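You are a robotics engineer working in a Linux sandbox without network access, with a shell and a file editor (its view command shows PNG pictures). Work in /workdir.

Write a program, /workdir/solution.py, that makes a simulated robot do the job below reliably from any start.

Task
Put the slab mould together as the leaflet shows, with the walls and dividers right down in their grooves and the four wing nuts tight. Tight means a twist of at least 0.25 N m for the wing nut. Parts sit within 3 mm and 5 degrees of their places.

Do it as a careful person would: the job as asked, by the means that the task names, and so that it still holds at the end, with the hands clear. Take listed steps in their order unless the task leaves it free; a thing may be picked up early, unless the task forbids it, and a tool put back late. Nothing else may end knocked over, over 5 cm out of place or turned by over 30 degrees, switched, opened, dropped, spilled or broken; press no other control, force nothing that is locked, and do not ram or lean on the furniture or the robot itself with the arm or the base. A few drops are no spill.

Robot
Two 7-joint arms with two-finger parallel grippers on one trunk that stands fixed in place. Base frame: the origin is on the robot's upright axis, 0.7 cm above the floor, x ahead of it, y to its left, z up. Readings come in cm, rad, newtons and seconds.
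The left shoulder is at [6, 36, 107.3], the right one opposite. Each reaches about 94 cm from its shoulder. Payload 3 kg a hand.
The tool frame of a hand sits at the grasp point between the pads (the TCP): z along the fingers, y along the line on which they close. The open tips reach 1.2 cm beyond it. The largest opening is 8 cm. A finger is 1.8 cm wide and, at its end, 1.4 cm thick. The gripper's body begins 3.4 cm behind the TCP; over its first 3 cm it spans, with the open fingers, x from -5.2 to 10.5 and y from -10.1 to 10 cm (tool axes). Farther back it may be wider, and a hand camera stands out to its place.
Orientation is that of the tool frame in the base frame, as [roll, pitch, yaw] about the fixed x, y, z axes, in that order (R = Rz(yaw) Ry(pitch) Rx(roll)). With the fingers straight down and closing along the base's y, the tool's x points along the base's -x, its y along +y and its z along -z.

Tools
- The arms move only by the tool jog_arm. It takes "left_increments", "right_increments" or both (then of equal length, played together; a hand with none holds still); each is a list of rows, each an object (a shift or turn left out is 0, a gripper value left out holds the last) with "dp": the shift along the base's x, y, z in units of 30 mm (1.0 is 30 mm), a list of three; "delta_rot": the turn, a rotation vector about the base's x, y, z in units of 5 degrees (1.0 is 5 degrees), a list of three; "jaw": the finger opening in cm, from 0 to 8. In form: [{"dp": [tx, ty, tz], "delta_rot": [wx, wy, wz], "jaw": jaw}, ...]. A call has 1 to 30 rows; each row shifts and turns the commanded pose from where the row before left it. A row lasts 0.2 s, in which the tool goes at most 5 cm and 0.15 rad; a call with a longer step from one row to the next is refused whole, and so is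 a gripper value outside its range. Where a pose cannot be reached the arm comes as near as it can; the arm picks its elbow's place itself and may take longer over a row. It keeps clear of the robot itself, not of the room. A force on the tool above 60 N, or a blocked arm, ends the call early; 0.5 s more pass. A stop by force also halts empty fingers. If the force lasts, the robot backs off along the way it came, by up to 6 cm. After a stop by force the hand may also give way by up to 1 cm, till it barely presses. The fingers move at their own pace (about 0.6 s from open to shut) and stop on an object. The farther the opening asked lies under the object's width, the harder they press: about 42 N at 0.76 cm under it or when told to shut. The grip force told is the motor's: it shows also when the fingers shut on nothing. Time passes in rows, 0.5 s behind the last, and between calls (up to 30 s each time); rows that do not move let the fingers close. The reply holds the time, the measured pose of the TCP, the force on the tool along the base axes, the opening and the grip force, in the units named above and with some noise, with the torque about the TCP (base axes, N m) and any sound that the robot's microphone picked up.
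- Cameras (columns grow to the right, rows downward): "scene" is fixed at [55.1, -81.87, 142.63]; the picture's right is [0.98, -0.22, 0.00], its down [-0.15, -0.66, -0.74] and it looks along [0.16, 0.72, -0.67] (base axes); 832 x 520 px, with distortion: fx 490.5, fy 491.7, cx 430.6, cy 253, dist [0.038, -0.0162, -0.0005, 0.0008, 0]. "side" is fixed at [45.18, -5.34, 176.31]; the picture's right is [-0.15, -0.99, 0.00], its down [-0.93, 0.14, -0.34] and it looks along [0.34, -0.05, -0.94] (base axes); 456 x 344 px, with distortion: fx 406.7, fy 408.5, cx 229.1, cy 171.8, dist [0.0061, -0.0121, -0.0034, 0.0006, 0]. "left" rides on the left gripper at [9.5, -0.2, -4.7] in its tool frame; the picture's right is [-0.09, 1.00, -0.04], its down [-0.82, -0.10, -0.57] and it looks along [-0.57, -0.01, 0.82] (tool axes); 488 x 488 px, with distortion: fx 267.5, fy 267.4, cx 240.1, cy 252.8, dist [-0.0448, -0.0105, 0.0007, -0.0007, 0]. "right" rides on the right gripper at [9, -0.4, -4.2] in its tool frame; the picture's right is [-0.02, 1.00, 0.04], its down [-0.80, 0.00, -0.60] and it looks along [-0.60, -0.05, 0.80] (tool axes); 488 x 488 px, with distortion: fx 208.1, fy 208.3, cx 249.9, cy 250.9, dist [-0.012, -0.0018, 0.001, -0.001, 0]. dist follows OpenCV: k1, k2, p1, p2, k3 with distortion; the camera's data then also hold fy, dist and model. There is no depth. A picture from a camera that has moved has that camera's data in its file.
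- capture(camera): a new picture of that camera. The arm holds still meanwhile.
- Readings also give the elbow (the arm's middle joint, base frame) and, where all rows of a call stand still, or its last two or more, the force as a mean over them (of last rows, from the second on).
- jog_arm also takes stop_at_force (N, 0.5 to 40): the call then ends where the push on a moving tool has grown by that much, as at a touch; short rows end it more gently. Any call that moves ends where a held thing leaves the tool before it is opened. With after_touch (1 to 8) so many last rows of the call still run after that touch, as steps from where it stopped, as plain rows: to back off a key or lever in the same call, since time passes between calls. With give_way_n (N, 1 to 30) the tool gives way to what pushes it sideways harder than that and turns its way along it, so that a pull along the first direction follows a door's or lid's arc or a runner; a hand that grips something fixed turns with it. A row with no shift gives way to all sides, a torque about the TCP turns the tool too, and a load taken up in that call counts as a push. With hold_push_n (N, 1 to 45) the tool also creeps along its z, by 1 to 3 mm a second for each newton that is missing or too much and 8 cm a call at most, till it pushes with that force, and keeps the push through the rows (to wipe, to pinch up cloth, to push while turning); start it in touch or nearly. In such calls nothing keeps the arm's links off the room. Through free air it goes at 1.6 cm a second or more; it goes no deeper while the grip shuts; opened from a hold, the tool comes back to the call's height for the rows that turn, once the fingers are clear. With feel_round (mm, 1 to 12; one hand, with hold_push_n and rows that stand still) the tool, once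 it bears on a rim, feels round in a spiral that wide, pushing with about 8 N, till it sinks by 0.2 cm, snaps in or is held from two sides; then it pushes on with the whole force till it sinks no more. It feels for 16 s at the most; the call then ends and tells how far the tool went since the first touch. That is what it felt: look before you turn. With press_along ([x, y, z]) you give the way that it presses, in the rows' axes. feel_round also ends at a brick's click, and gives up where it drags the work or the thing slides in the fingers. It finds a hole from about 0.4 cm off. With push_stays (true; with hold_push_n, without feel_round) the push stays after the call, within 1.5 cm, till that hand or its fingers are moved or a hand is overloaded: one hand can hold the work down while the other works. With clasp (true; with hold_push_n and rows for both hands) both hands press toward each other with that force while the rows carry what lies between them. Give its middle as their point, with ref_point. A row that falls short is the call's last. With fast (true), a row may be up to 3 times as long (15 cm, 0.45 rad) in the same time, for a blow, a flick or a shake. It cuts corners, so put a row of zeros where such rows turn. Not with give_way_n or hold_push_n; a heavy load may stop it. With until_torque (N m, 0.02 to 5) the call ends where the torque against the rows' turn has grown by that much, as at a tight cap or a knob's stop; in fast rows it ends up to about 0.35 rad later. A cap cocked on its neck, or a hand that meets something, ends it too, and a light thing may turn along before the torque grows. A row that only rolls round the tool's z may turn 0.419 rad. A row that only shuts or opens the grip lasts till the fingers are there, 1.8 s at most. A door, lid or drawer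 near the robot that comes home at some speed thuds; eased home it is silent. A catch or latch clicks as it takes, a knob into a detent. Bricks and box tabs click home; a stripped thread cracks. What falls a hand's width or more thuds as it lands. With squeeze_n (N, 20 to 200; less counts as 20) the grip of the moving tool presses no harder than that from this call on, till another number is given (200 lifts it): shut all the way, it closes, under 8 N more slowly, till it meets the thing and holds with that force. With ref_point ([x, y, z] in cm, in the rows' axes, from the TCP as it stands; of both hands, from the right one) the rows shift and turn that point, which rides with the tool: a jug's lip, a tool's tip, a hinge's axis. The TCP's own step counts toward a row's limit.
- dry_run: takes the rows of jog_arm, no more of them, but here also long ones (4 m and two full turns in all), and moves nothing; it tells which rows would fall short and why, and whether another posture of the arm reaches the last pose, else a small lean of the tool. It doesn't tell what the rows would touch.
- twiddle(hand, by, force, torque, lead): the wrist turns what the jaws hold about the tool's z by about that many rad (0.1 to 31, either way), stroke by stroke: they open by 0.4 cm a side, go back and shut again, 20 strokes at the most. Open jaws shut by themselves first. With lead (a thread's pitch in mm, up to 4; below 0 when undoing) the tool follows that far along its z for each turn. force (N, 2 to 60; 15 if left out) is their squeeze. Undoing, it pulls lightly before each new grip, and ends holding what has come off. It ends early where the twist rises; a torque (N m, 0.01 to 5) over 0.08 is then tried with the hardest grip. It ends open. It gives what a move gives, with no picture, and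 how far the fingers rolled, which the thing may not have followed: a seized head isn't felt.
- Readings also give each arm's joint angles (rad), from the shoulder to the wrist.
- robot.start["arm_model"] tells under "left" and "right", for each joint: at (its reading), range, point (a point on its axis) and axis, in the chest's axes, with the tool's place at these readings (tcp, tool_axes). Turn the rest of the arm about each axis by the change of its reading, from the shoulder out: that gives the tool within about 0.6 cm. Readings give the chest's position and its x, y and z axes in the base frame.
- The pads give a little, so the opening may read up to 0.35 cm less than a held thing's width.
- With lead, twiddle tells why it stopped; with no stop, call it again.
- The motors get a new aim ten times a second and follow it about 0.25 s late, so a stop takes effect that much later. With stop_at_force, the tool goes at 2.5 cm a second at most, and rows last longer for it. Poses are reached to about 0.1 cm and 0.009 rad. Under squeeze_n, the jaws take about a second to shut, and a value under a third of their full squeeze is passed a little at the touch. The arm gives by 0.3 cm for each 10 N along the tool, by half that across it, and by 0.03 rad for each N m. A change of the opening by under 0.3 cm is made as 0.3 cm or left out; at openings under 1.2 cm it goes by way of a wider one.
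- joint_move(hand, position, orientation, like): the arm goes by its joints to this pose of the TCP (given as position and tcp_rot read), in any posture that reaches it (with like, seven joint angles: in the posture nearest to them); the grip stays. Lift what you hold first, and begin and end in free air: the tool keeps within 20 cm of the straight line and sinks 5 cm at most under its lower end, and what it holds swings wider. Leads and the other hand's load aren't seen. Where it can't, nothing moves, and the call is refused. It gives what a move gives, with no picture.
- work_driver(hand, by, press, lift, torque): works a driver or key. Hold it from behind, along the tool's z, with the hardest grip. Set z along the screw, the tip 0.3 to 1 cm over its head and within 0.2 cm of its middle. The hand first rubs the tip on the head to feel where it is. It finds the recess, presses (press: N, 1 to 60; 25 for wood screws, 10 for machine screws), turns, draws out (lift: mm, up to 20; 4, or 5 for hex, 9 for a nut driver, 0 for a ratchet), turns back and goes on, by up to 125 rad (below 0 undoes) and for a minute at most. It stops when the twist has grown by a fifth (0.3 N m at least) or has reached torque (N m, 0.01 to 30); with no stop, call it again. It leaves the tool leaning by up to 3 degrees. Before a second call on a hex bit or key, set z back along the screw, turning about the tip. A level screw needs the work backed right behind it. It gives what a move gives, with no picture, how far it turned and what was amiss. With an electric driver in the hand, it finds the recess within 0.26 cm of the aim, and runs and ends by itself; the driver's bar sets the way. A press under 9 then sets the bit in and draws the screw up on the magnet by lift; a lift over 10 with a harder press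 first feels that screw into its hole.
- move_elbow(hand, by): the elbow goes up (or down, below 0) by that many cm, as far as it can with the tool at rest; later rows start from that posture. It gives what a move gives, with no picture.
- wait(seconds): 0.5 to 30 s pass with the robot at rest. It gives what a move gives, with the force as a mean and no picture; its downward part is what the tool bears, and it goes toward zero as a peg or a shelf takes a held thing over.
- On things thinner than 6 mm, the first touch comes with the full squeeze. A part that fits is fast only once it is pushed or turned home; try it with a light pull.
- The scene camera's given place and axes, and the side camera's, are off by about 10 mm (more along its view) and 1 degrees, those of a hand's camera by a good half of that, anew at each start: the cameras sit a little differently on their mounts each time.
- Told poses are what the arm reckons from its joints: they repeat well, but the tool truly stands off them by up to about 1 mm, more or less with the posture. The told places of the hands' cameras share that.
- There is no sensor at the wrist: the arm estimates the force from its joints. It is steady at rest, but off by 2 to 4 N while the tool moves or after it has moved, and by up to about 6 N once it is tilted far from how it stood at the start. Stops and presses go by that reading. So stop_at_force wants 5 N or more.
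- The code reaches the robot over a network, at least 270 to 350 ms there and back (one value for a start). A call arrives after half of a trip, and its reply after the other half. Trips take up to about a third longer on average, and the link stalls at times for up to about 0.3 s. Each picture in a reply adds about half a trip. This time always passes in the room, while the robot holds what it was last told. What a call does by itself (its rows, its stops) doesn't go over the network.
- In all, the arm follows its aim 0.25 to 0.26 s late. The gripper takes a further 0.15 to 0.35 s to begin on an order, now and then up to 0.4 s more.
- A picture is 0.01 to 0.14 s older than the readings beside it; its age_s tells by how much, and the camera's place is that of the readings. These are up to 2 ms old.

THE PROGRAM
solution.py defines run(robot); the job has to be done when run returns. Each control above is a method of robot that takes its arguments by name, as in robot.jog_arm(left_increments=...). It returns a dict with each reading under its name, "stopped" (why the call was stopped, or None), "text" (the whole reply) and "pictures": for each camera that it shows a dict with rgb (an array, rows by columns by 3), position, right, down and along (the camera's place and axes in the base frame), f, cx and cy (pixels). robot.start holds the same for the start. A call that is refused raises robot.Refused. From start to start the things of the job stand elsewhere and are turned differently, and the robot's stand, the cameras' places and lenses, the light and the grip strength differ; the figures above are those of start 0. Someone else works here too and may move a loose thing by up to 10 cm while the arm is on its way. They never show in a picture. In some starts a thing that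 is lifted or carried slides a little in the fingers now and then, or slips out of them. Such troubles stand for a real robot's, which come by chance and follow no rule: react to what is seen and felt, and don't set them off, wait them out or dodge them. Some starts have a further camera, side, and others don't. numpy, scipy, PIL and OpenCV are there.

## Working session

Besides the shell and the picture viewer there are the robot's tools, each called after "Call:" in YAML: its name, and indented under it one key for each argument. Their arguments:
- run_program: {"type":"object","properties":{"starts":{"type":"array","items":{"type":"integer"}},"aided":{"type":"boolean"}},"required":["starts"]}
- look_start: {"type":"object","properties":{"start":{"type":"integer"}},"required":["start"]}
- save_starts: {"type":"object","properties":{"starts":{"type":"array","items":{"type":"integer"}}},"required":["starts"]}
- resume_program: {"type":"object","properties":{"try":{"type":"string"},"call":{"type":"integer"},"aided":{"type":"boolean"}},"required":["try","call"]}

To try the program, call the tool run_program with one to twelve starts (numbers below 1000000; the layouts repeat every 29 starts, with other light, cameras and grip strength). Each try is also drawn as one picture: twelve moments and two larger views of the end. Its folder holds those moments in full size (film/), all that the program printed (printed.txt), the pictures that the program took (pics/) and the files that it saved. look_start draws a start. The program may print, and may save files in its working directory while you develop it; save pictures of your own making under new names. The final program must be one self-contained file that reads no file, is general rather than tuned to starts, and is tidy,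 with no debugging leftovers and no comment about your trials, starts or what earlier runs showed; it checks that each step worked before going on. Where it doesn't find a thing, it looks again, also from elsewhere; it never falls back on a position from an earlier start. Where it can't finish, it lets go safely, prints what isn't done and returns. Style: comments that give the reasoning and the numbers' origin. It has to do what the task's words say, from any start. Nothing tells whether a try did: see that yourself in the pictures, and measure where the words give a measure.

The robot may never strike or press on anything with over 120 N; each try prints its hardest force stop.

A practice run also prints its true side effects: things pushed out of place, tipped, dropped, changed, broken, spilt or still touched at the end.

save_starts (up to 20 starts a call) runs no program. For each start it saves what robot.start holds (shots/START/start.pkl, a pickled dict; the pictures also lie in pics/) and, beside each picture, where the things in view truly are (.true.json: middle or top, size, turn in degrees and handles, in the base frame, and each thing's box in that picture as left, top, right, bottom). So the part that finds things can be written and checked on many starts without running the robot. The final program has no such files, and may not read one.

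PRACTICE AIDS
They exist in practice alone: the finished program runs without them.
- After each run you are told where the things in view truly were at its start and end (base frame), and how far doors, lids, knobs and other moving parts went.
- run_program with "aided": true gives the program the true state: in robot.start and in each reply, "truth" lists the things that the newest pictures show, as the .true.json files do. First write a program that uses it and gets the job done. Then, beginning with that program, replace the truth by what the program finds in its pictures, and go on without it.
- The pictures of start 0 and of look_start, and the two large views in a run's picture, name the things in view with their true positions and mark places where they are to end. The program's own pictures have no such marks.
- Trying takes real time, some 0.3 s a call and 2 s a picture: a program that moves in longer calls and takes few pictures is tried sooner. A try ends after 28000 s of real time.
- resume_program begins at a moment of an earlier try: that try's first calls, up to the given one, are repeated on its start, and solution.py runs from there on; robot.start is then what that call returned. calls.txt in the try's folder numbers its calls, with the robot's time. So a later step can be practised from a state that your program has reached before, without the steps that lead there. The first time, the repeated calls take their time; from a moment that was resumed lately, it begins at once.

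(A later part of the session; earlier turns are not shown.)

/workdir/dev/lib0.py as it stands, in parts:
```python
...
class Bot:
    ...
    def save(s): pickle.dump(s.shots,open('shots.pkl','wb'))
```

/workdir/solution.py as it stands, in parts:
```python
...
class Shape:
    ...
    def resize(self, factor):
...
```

```bash
cd /workdir && cat > /tmp/chk.py <<'E'
import numpy as np
# order: base, LW, SW, LD, SD, bar, LW, SW, LD, SD, bar, 4 nuts
D={
346:[[68.8,-6.6,78.8],[70.9,-14.1,78.6],[79.1,-3.7,78.6],[69.5,-8.9,78.8],[72.1,-5.6,78.8],[58.5,-9.5,81.8],[66.7,1.0,78.6],[58.5,-9.4,78.6],[68.2,-4.1,78.8],[65.5,-7.4,78.8],[79.0,-3.8,81.8],[55.8,0.0,83.5],[81.7,-13.2,83.4],[61.0,-18.9,83.5],[76.5,5.7,83.5]],
347:[[68.3,2.5,79.0],[76.3,2.4,78.7],[68.5,13.3,78.7],[70.9,2.4,79.0],[68.4,5.9,79.0],[68.3,-8.3,82.0],[60.4,2.6,78.7],[68.3,-8.3,78.7],[65.9,2.5,79.0],[68.3,-1.0,79.0],[68.5,13.3,82.0],[58.6,13.4,83.7],[58.3,-8.2,83.7],[78.4,13.1,83.7],[78.1,-8.4,83.7]],
348:[[62.7,-9.9,78.0],[70.8,-10.7,77.7],[63.9,1.2,77.7],[65.2,-10.0,78.0],[62.2,-13.2,78.0],[63.8,1.1,81.1],[54.6,-9.0,77.7],[61.5,-20.8,77.7],[60.1,-9.5,78.0],[63.1,-6.3,78.0],[61.6,-20.9,81.1],[51.5,-19.8,82.8],[53.8,2.2,82.8],[73.9,0.1,82.8],[71.6,-21.9,82.8]],
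349:[[66.2,-1.0,79.2],[66.3,6.8,79.0],[76.8,-1.1,79.0],[66.2,-3.4,79.2],[62.8,-1.0,79.2],[76.8,-1.1,82.2],[66.1,-8.7,79.0],[55.7,-0.8,79.0],[66.2,1.5,79.2],[69.6,-1.0,79.2],[55.7,-0.8,82.2],[55.5,-10.5,83.8],[76.7,-10.8,83.8],[55.8,8.8,83.8],[76.9,8.6,83.8]],
350:[[67.3,-3.1,79.5],[75.4,-3.1,79.3],[67.3,7.8,79.3],[69.9,-3.1,79.5],[67.4,0.3,79.5],[67.4,-14.1,82.6],[59.3,-3.2,79.3],[67.4,-14.1,79.3],[64.8,-3.2,79.5],[67.3,-6.6,79.5],[67.2,7.8,82.6],[57.4,-14.1,84.3],[77.4,-14.0,84.3],[77.2,7.8,84.3],[57.3,7.7,84.3]],
351:[[66.6,-5.8,78.2],[64.7,2.0,77.9],[77.4,-3.1,77.9],[66.1,-3.4,78.2],[63.3,-6.7,78.2],[55.9,-8.5,81.3],[68.6,-13.7,77.9],[55.9,-8.5,77.9],[67.3,-8.3,78.2],[70.1,-5.0,78.2],[77.4,-3.2,81.3],[53.5,1.3,83.0],[74.9,6.7,83.0],[58.4,-18.3,83.0],[79.8,-12.9,83.0]],
352:[[66.9,-2.2,79.4],[67.4,-10.0,79.1],[77.7,-1.5,79.1],[67.1,-4.7,79.4],[63.5,-2.4,79.4],[77.6,-1.6,82.4],[66.5,5.6,79.2],[56.2,-2.8,79.1],[66.8,0.3,79.4],[70.4,-2.0,79.4],[56.3,-2.9,82.4],[77.0,8.2,84.1],[55.6,6.9,84.1],[56.8,-12.7,84.0],[78.2,-11.4,84.0]],
353:[[67.7,-3.3,77.6],[75.2,-1.8,77.4],[69.8,-13.5,77.4],[70.1,-2.9,77.6],[68.3,-6.6,77.6],[65.6,6.9,80.5],[60.3,-4.8,77.3],[65.7,6.9,77.4],[65.4,-3.8,77.6],[67.1,-0.1,77.6],[69.8,-13.6,80.5],[60.4,-15.4,82.1],[75.0,8.7,82.1],[79.1,-11.7,82.1],[56.3,5.0,82.1]],
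354:[[67.6,-3.5,77.9],[75.5,-2.1,77.6],[65.8,7.2,77.6],[70.2,-3.1,77.9],[67.1,-0.1,77.9],[69.6,-14.1,80.9],[59.8,-4.9,77.6],[69.6,-14.2,77.6],[65.2,-3.9,77.9],[68.3,-6.9,77.9],[65.8,7.2,80.9],[59.8,-15.8,82.6],[79.3,-12.4,82.6],[75.5,8.9,82.6],[56.0,5.5,82.5]],
355:[[65.2,-2.7,79.0],[73.7,-3.7,78.7],[66.6,8.9,78.7],[62.6,-2.3,79.0],[64.8,-6.3,79.0],[63.8,-14.3,82.3],[56.8,-1.7,78.7],[63.9,-14.2,78.7],[67.9,-2.9,79.0],[65.7,1.1,79.0],[66.6,8.8,82.3],[53.3,-13.0,84.0],[77.1,7.6,84.0],[56.0,10.1,84.0],[74.4,-15.5,84.0]],
356:[[63.4,7.3,78.3],[71.2,8.4,78.1],[62.0,18.0,78.1],[61.0,7.0,78.3],[63.9,3.9,78.3],[61.9,17.9,81.4],[55.6,6.2,78.1],[64.9,-3.3,78.1],[65.9,7.7,78.3],[62.9,10.8,78.3],[64.9,-3.3,81.4],[55.1,-4.6,83.0],[71.6,19.3,83.0],[52.2,16.6,83.0],[74.6,-1.9,83.0]],
357:[[68.1,0.1,79.5],[76.0,0.2,79.3],[67.8,10.8,79.3],[65.6,0.0,79.5],[68.0,3.5,79.5],[67.8,10.8,82.5],[60.2,-0.1,79.3],[68.4,-10.7,79.3],[70.6,0.2,79.5],[68.2,-3.3,79.5],[68.4,-10.6,82.5],[58.6,-10.9,84.1],[77.7,11.0,84.2],[58.1,10.5,84.2],[78.2,-10.4,84.2]],
}
for s,v in D.items():
    v=np.array(v); r=v[1:]-v[0]
    sym=[np.linalg.norm((r[i]+r[i+5])[:2]) for i in range(5)]
    print(s,'pair asymmetry',np.round(sym,2),'dz',np.round(r[:10,2],1),'nuts',np.round(r[10:,2],1))
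E
python3 /tmp/chk.py; sed -n 2455,2500p solution.py; sed -n 2575,2686p solution.py; tail -30 runs/051_start357/calls.txt | cut -c1-220
```

```text
346 pair asymmetry [0.1  0.1  0.22 0.2  0.14] dz [-0.2 -0.2  0.   0.   3.  -0.2 -0.2  0.   0.   3. ] nuts [4.7 4.6 4.7 4.7]
347 pair asymmetry [0.1  0.2  0.22 0.14 0.2 ] dz [-0.3 -0.3  0.   0.   3.  -0.3 -0.3  0.   0.   3. ] nuts [4.7 4.7 4.7 4.7]
348 pair asymmetry [0.1  0.2  0.32 0.32 0.  ] dz [-0.3 -0.3  0.   0.   3.1 -0.3 -0.3  0.   0.   3.1] nuts [4.8 4.8 4.8 4.8]
349 pair asymmetry [0.1  0.14 0.1  0.   0.14] dz [-0.2 -0.2  0.   0.   3.  -0.2 -0.2  0.   0.   3. ] nuts [4.6 4.6 4.6 4.6]
350 pair asymmetry [0.14 0.14 0.14 0.14 0.1 ] dz [-0.2 -0.2  0.   0.   3.1 -0.2 -0.2  0.   0.   3.1] nuts [4.8 4.8 4.8 4.8]
351 pair asymmetry [0.14 0.1  0.22 0.22 0.14] dz [-0.3 -0.3  0.   0.   3.1 -0.3 -0.3  0.   0.   3.1] nuts [4.8 4.8 4.8 4.8]
352 pair asymmetry [0.1  0.14 0.1  0.1  0.14] dz [-0.3 -0.3  0.   0.   3.  -0.2 -0.3  0.   0.   3. ] nuts [4.7 4.7 4.6 4.6]
353 pair asymmetry [0.1  0.1  0.14 0.1  0.1 ] dz [-0.2 -0.2  0.   0.   2.9 -0.3 -0.2  0.   0.   2.9] nuts [4.5 4.5 4.5 4.5]
354 pair asymmetry [0.1  0.2  0.2  0.2  0.22] dz [-0.3 -0.3  0.   0.   3.  -0.3 -0.3  0.   0.   3. ] nuts [4.7 4.7 4.7 4.6]
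355 pair asymmetry [0.1  0.14 0.22 0.22 0.1 ] dz [-0.3 -0.3  0.   0.   3.3 -0.3 -0.3  0.   0.   3.3] nuts [5. 5. 5. 5.]
356 pair asymmetry [0.   0.14 0.14 0.1  0.  ] dz [-0.2 -0.2  0.   0.   3.1 -0.2 -0.2  0.   0.   3.1] nuts [4.7 4.7 4.7 4.7]
357 pair asymmetry [0.1 0.1 0.  0.  0. ] dz [-0.2 -0.2  0.   0.   3.  -0.2 -0.2  0.   0.   3. ] nuts [4.6 4.7 4.7 4.7]
    def let_go_of_nut(self, arm, nut):
        nut.pose = pose(nut.centre, turn(heading((inverse(self.mould.pose) @ arm.pose)[:3, 0]) * Z))
        arm.grip(WINGS_CLEAR)

    def screw(self, arm, nut, speeds, torque, ease=0):
        """From open fingers round the nut, turn it by half turns, one for each of the speeds, till
        it takes this torque; then undo it by `ease`. Returns the turn and whether it got so tight."""
        turned, tight = 0.0, False
        for speed in speeds:
            hold, angle = self.nut_hold(arm, nut)
            arm.spin(arm.posture(arm.aim)[2] - arm.posture(hold)[2])
            arm.settle(hold, 0.15)
            arm.grip(0.0)
            if not 0.9 < arm.opening < 1.8:
                if 0.4 < arm.opening < 0.9:   # a bare stud: the nut has fallen off
                    self.take_from_mould(nut)
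                    self.unchecked.remove(nut)
                # Else the pads met the wings, which lag behind the hand once the nut is tight.
                nut.pose = nut.pose @ pose(rotation=turn(35 * Z))
                arm.grip(WINGS_CLEAR)
                raise Trouble("the fingers missed the nut's hub")
            if torque == TIGHT and arm.other.read("ft_force")[2] < HOLD_DOWN / 2:   # a jolt ends its push
                self.let_go_of_nut(arm, nut)
                raise Trouble("the other hand no longer holds the mould down")
            tight = bool(arm.spin(angle, speed, until_torque=torque))
            turned += arm.posture(hold)[2] - arm.posture(arm.pose)[2]
            if tight and ease:
                arm.spin(-min(ease, arm.roll_range[1] - 10 - arm.posture(arm.aim)[2]), SLOW)
            self.let_go_of_nut(arm, nut)
            if tight:
                break
        arm.lift(4)
        return turned, tight

    def advance_nut(self):
        """Take one nut a step further: stand it up, pass it across, or screw it on."""
        def by_hub(grasp):
            return grasp[2, 2] < -0.999 and abs(grasp[0, 0]) > 0.95 and abs(grasp[0, 3]) < 0.1

        def on_studs(slots):
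            return [(0, self.mould.pose @ slot @ pose(1.2 * Z, turn(yaw * Z)))
                    for slot in slots for yaw in (0, 90, 180, 270)]

        def plan_for(nut):
            if nut.pose[2, 2] < 0.9:
                return None
        if apart(holder.pose, self.mould.pose @ place)[0] > 1 or holder.read("ft_force")[2] < HOLD_DOWN / 2:
            raise Trouble("the other hand does not hold the mould down")
        # From above, a camera misjudges heights by up to 0.3; the arms agree to about 0.1.
        self.mould.pose = shifted(self.mould.pose, 0.8 * (holder.pose - self.mould.pose @ place)[2, 3] * Z)
        return arm

    def tighten(self):
        """Tighten the nut whose turn it is. If it still turned far, parts may have
        settled under it, so all the nuts are tried once more."""
        nut = self.unchecked[0]
        arm = self.hold_down(nut)
        hold = self.nut_hold(arm, nut)[0]
        arm.spin(arm.posture(arm.aim)[2] - arm.posture(hold)[2])
        arm.settle(shifted(hold, 4 * Z))
        if arm.lower(4) > 0.3:
            raise Trouble("the fingers met something above a nut")
        # A bar juts over the walls, so the first nut to come down on it levers its other
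        # end up. That nut is eased off again, and has another turn after the second.
        first = all(abs(b.centre[0] - nut.centre[0]) > 1 for b in self.run_down)
        turned, tight = self.screw(arm, nut, [SLOW / 2] + [SLOW] * 17, TIGHT, ease=130 * first)
        arm.other.aim = arm.other.pose
        arm.other.lift(5)
        if not tight:
            raise Trouble("a nut turns without getting tight")
        self.tried.clear()
        self.run_down.append(nut)
        self.unchecked.remove(nut)
        if first or turned > 45:   # the pads alone slip by up to 25 degrees before they meet the wings
            self.unchecked += [b for b in self.placed if b.kind == "wing nut" and b not in self.unchecked]

    # ---- The whole job

    def recover(self):
        """After trouble: put down what is still held and rise clear."""
        for arm in self.arms:
            arm.aim = arm.pose
            if arm.load:   # a part that has slipped may still hang on by a thinner place
                arm.grip(0.0)
                arm.load, arm.load_width = arm.load if arm.opening > EMPTY else None, arm.opening
            if arm.load:
                self.park(arm.other)
                self.set_down(arm, arm.load_origin)

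    def park_empty_hands(self):
        for arm in self.arms:
            with contextlib.suppress(*self.setbacks):
                if not arm.load:
                    self.park(arm)

    def persist(self, step, done, tries):
        """Repeat a step till it is done, recovering from trouble on the way."""
        for attempt in range(tries):
            if done():
                return
            if attempt % 6 == 0:   # a grasp that failed may have been unlucky only
                self.tried.clear()
            try:
                self.recover()
                step()
            except self.setbacks as trouble:
                print("Trying again:", trouble)
                self.walls_in_doubt = True
                self.park_empty_hands()   # from there they take other ways than the one that just failed
        if not done():
            raise Trouble("gave up after repeated tries")

    def next_step(self):
        """Work on the first of the leaflet's steps that is not done."""
        kind = next((kind for kind in KIT if self.slots(kind)), None)
        if kind is None:
            self.tighten()
        elif kind == "wing nut":
            self.advance_nut()
        # A bar would clamp a leaning wall as it is.
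        elif not self.placed or not (self.walls_in_doubt or kind == "clamp bar") or self.check_long_walls():
            self.walls_in_doubt = False
            self.slab_step(kind)

    def assemble(self):
        self.persist(self.survey, lambda: self.surveyed, 3)
        self.persist(self.make_ready, lambda: self.base_in_reach, 14)
        total = sum(KIT.values())
        for count in range(1, total + 1):
            self.persist(self.next_step, lambda count=count: len(self.placed) >= count, 16)
        self.persist(self.next_step, lambda: len(self.placed) == total and not self.unchecked, 40)

    def stand_back(self):
        """Leave nothing in the hands, take them clear, and tell what is not done."""
        with contextlib.suppress(*self.setbacks):
            self.recover()
        for arm in self.arms:
            with contextlib.suppress(*self.setbacks):
                if arm.load:   # it has no way back to its place: lay it on what is below
                    arm.lower(arm.aim[2, 3] - self.bench.height)
                    self.release(arm)
        self.park_empty_hands()
        for kind, count in KIT.items():
            left_out = count - sum(b.kind == kind for b in self.placed)
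            if left_out:
                print(f"Not done: {kind}, {left_out} of {count} not in place")
        if self.unchecked:
            print(f"Not done: wing nut, {len(self.unchecked)} not known to be tight")


def run(robot):
    job = Job(robot)
    try:
        job.assemble()
        print("The mould is together and its four nuts are tight.")
    except Trouble as trouble:
        print("Stopping:", trouble)
    job.stand_back()
1266 3029.6 s jog_arm
1267 3030.7 s jog_arm
1268 3032.7 s jog_arm
1269 3034.1 s jog_arm
1270 3035.5 s jog_arm
1271 3037.4 s jog_arm
1272 3039.4 s jog_arm
1273 3044.6 s jog_arm
1274 3052.0 s jog_arm
1275 3053.7 s jog_arm
1276 3054.0 s capture
1277 3054.5 s capture
1278 3059.2 s jog_arm
1279 3061.7 s jog_arm
1280 3062.1 s capture
1281 3063.8 s jog_arm
1282 3064.2 s capture
1283 3066.1 s jog_arm
1284 3066.4 s capture
1285 3068.4 s jog_arm
1286 3069.5 s jog_arm
1287 3072.5 s jog_arm
1288 3073.6 s jog_arm
1289 3075.7 s jog_arm
1290 3076.9 s jog_arm
1291 3078.4 s jog_arm
1292 3080.2 s jog_arm
1293 3082.3 s jog_arm
1294 3088.4 s jog_arm
1295 3093.9 s jog_arm
```

```bash
cd /workdir && cmp solution.py runs/051_start357/solution.py && echo same; python3 - <<'E'
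from PIL import Image
import glob
ims=[]
for s in range(346,358):
    f=sorted(glob.glob(f'runs/051_start{s}/film/*.png'))[-1]
    ims.append(Image.open(f).convert('RGB').resize((624,390)))
W=Image.new('RGB',(624*3,390*4))
for i,m in enumerate(ims): W.paste(m,(624*(i%3),390*(i//3)))
W.save('/tmp/ends.png')
E
```

```text
same
```

View /tmp/ends.png

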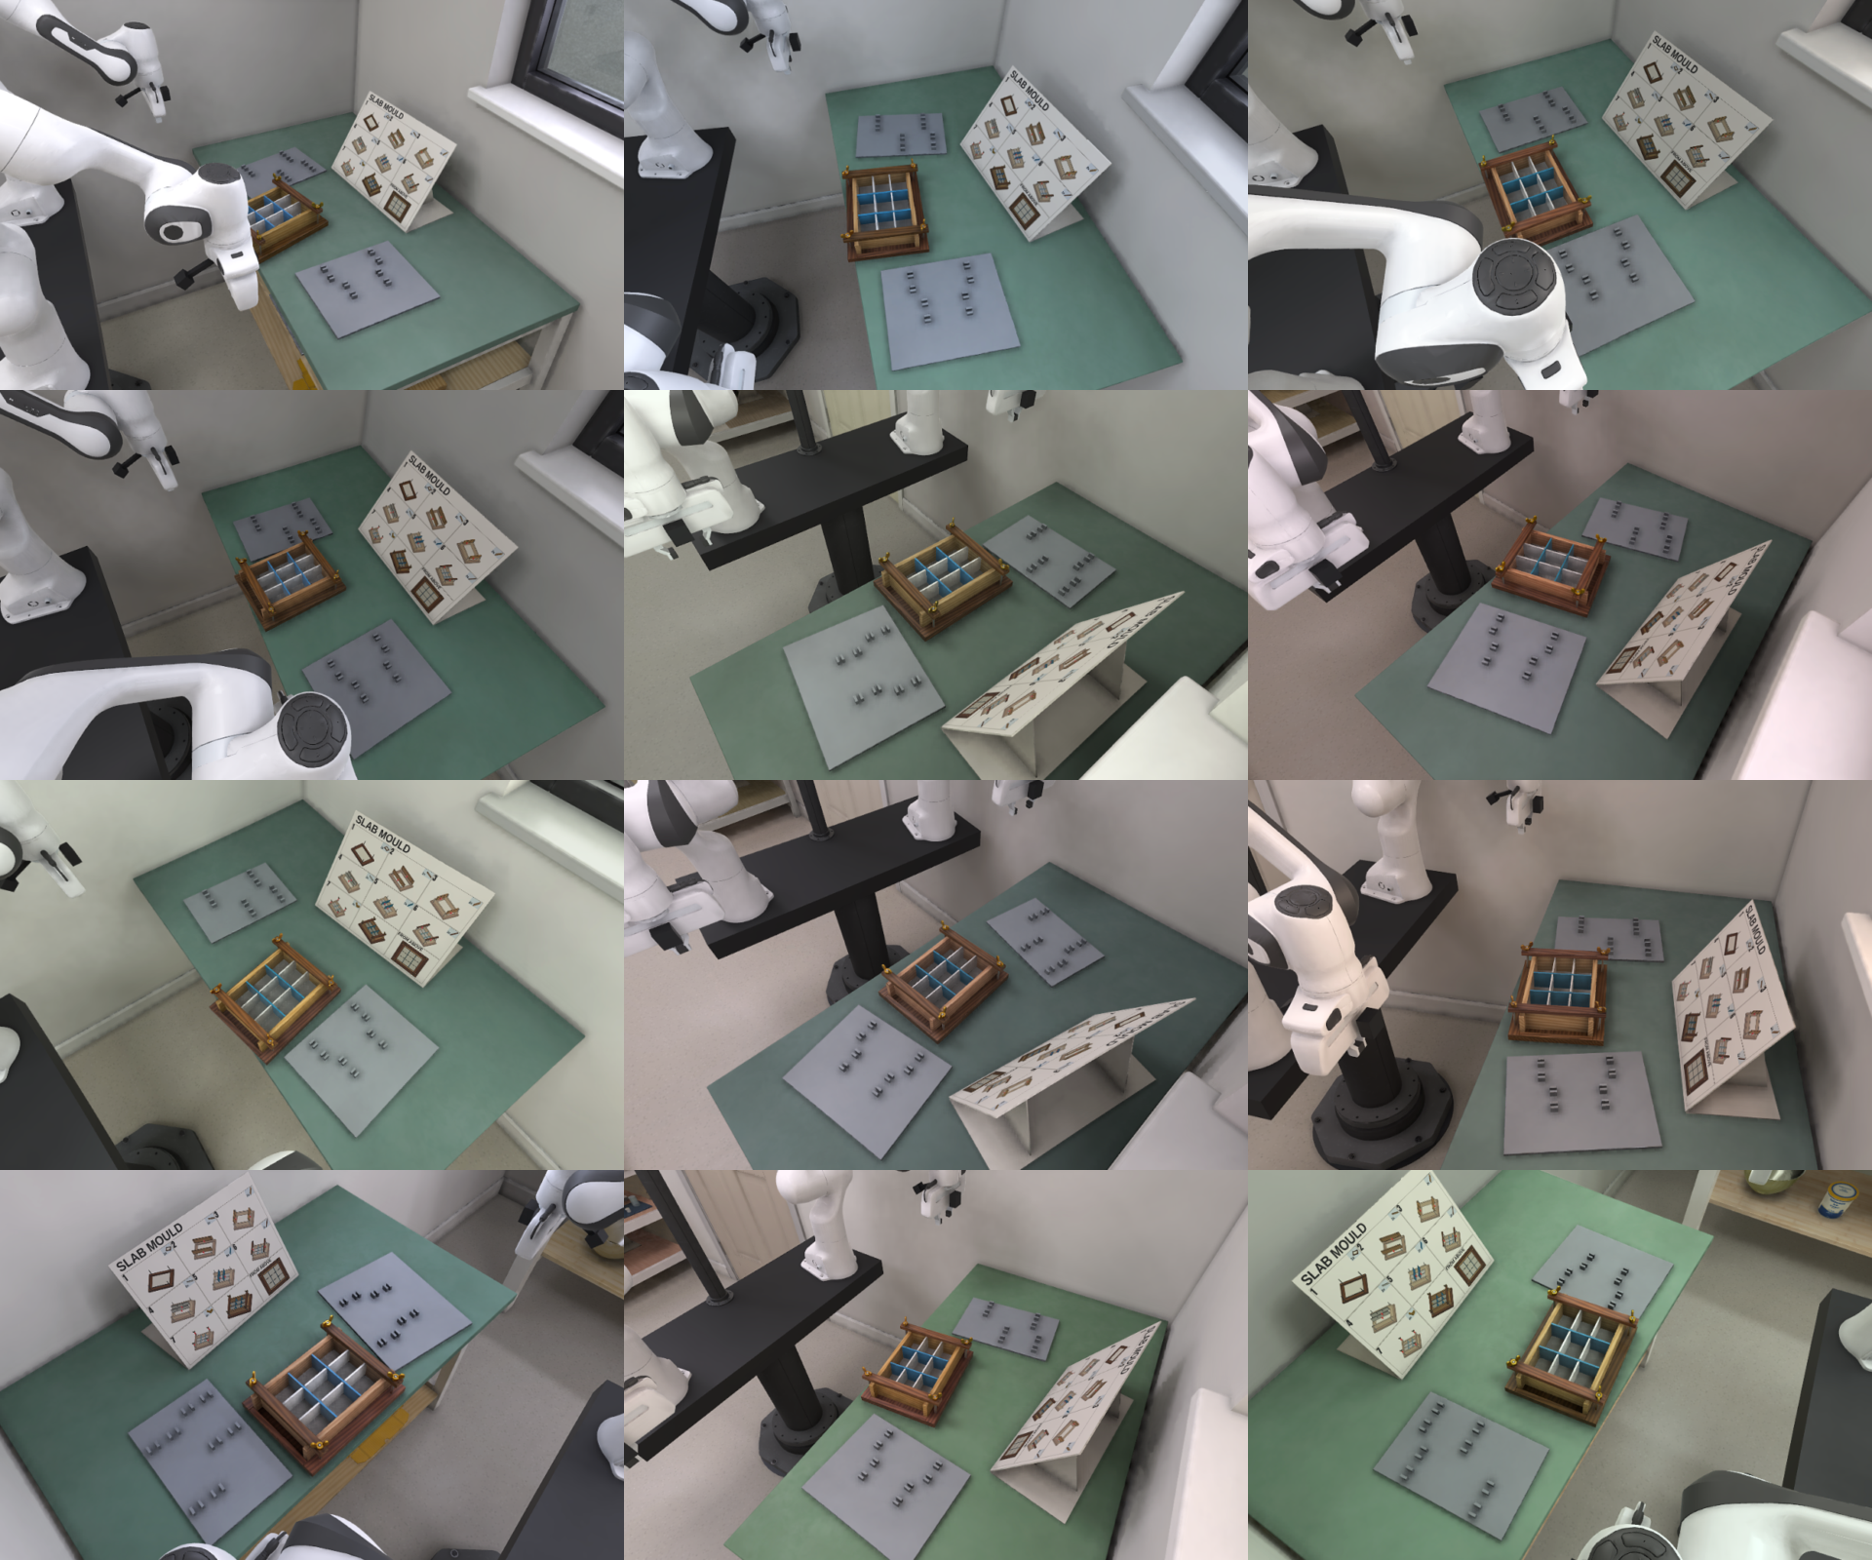

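```bash
cd /workdir && cat runs/051_start352/printed.txt runs/051_start357/printed.txt | cut -c1-200; grep -v "jog_arm$\|capture$" runs/051_start352/calls.txt | head -20; grep -v "jog_arm$\|capture$" runs/051_start357/calls.txt | head -20; python3 - <<'E'
from PIL import Image
import glob
rows=[]
for s,box in ((352,(130,90,530,380)),(357,(100,200,500,490))):
    fs=sorted(glob.glob(f'runs/051_start{s}/film/*.png'))
    rows.append([Image.open(fs[i]).convert('RGB').crop(box) for i in (6,7,8,9,11)])
W=Image.new('RGB',(2000,580))
for r,row in enumerate(rows):
    for i,m in enumerate(row): W.paste(m,(400*i,290*r))
W.save('/tmp/slips.png')
E
```

```text
Trying again: the left hand did not arrive: stopped in row 12 (left hand): the held thing left the tool; the commanded pose is now the measured one
Trying again: the left hand did not arrive: stopped in row 18 (left hand): the held thing left the tool; the commanded pose is now the measured one
The mould is together and its four nuts are tight.
Trying again: the left hand did not arrive: stopped in row 6 (left hand): the held thing left the tool; the commanded pose is now the measured one
Trying again: the wing nut has moved
Trying again: the left hand did not arrive: stopped in row 10 (left hand): the held thing left the tool; the commanded pose is now the measured one
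Trying again: the left hand did not arrive: stopped in row 11 (left hand): the held thing left the tool; the commanded pose is now the measured one
The mould is together and its four nuts are tight.
12 24.6 s joint_move
42 102.8 s joint_move
43 104.3 s joint_move
72 216.1 s joint_move
73 217.6 s joint_move
733 1775.6 s joint_move
734 1777.1 s joint_move
983 2360.8 s joint_move
984 2362.3 s joint_move
1144 2753.4 s joint_move
1145 2755.0 s joint_move
1187 2839.8 s joint_move
1188 2841.3 s joint_move
12 25.4 s joint_move
13 26.9 s joint_move
18 37.2 s joint_move
26 59.0 s joint_move
27 60.5 s joint_move
85 249.5 s joint_move
86 251.1 s joint_move
124 332.4 s joint_move
125 334.0 s joint_move
283 738.5 s joint_move
451 1109.6 s joint_move
452 1111.1 s joint_move
712 1730.8 s joint_move
713 1732.2 s joint_move
```

View /tmp/slips.png

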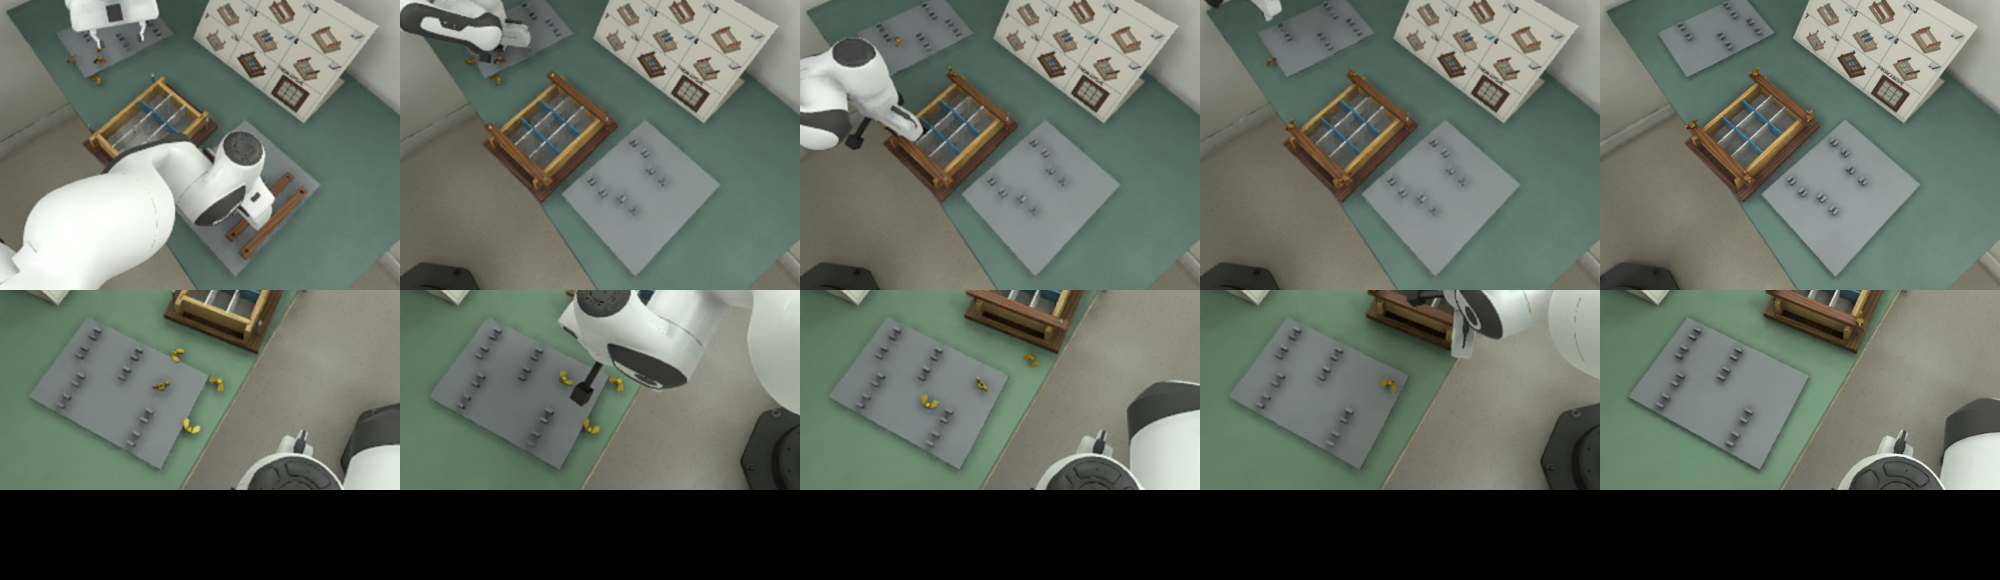

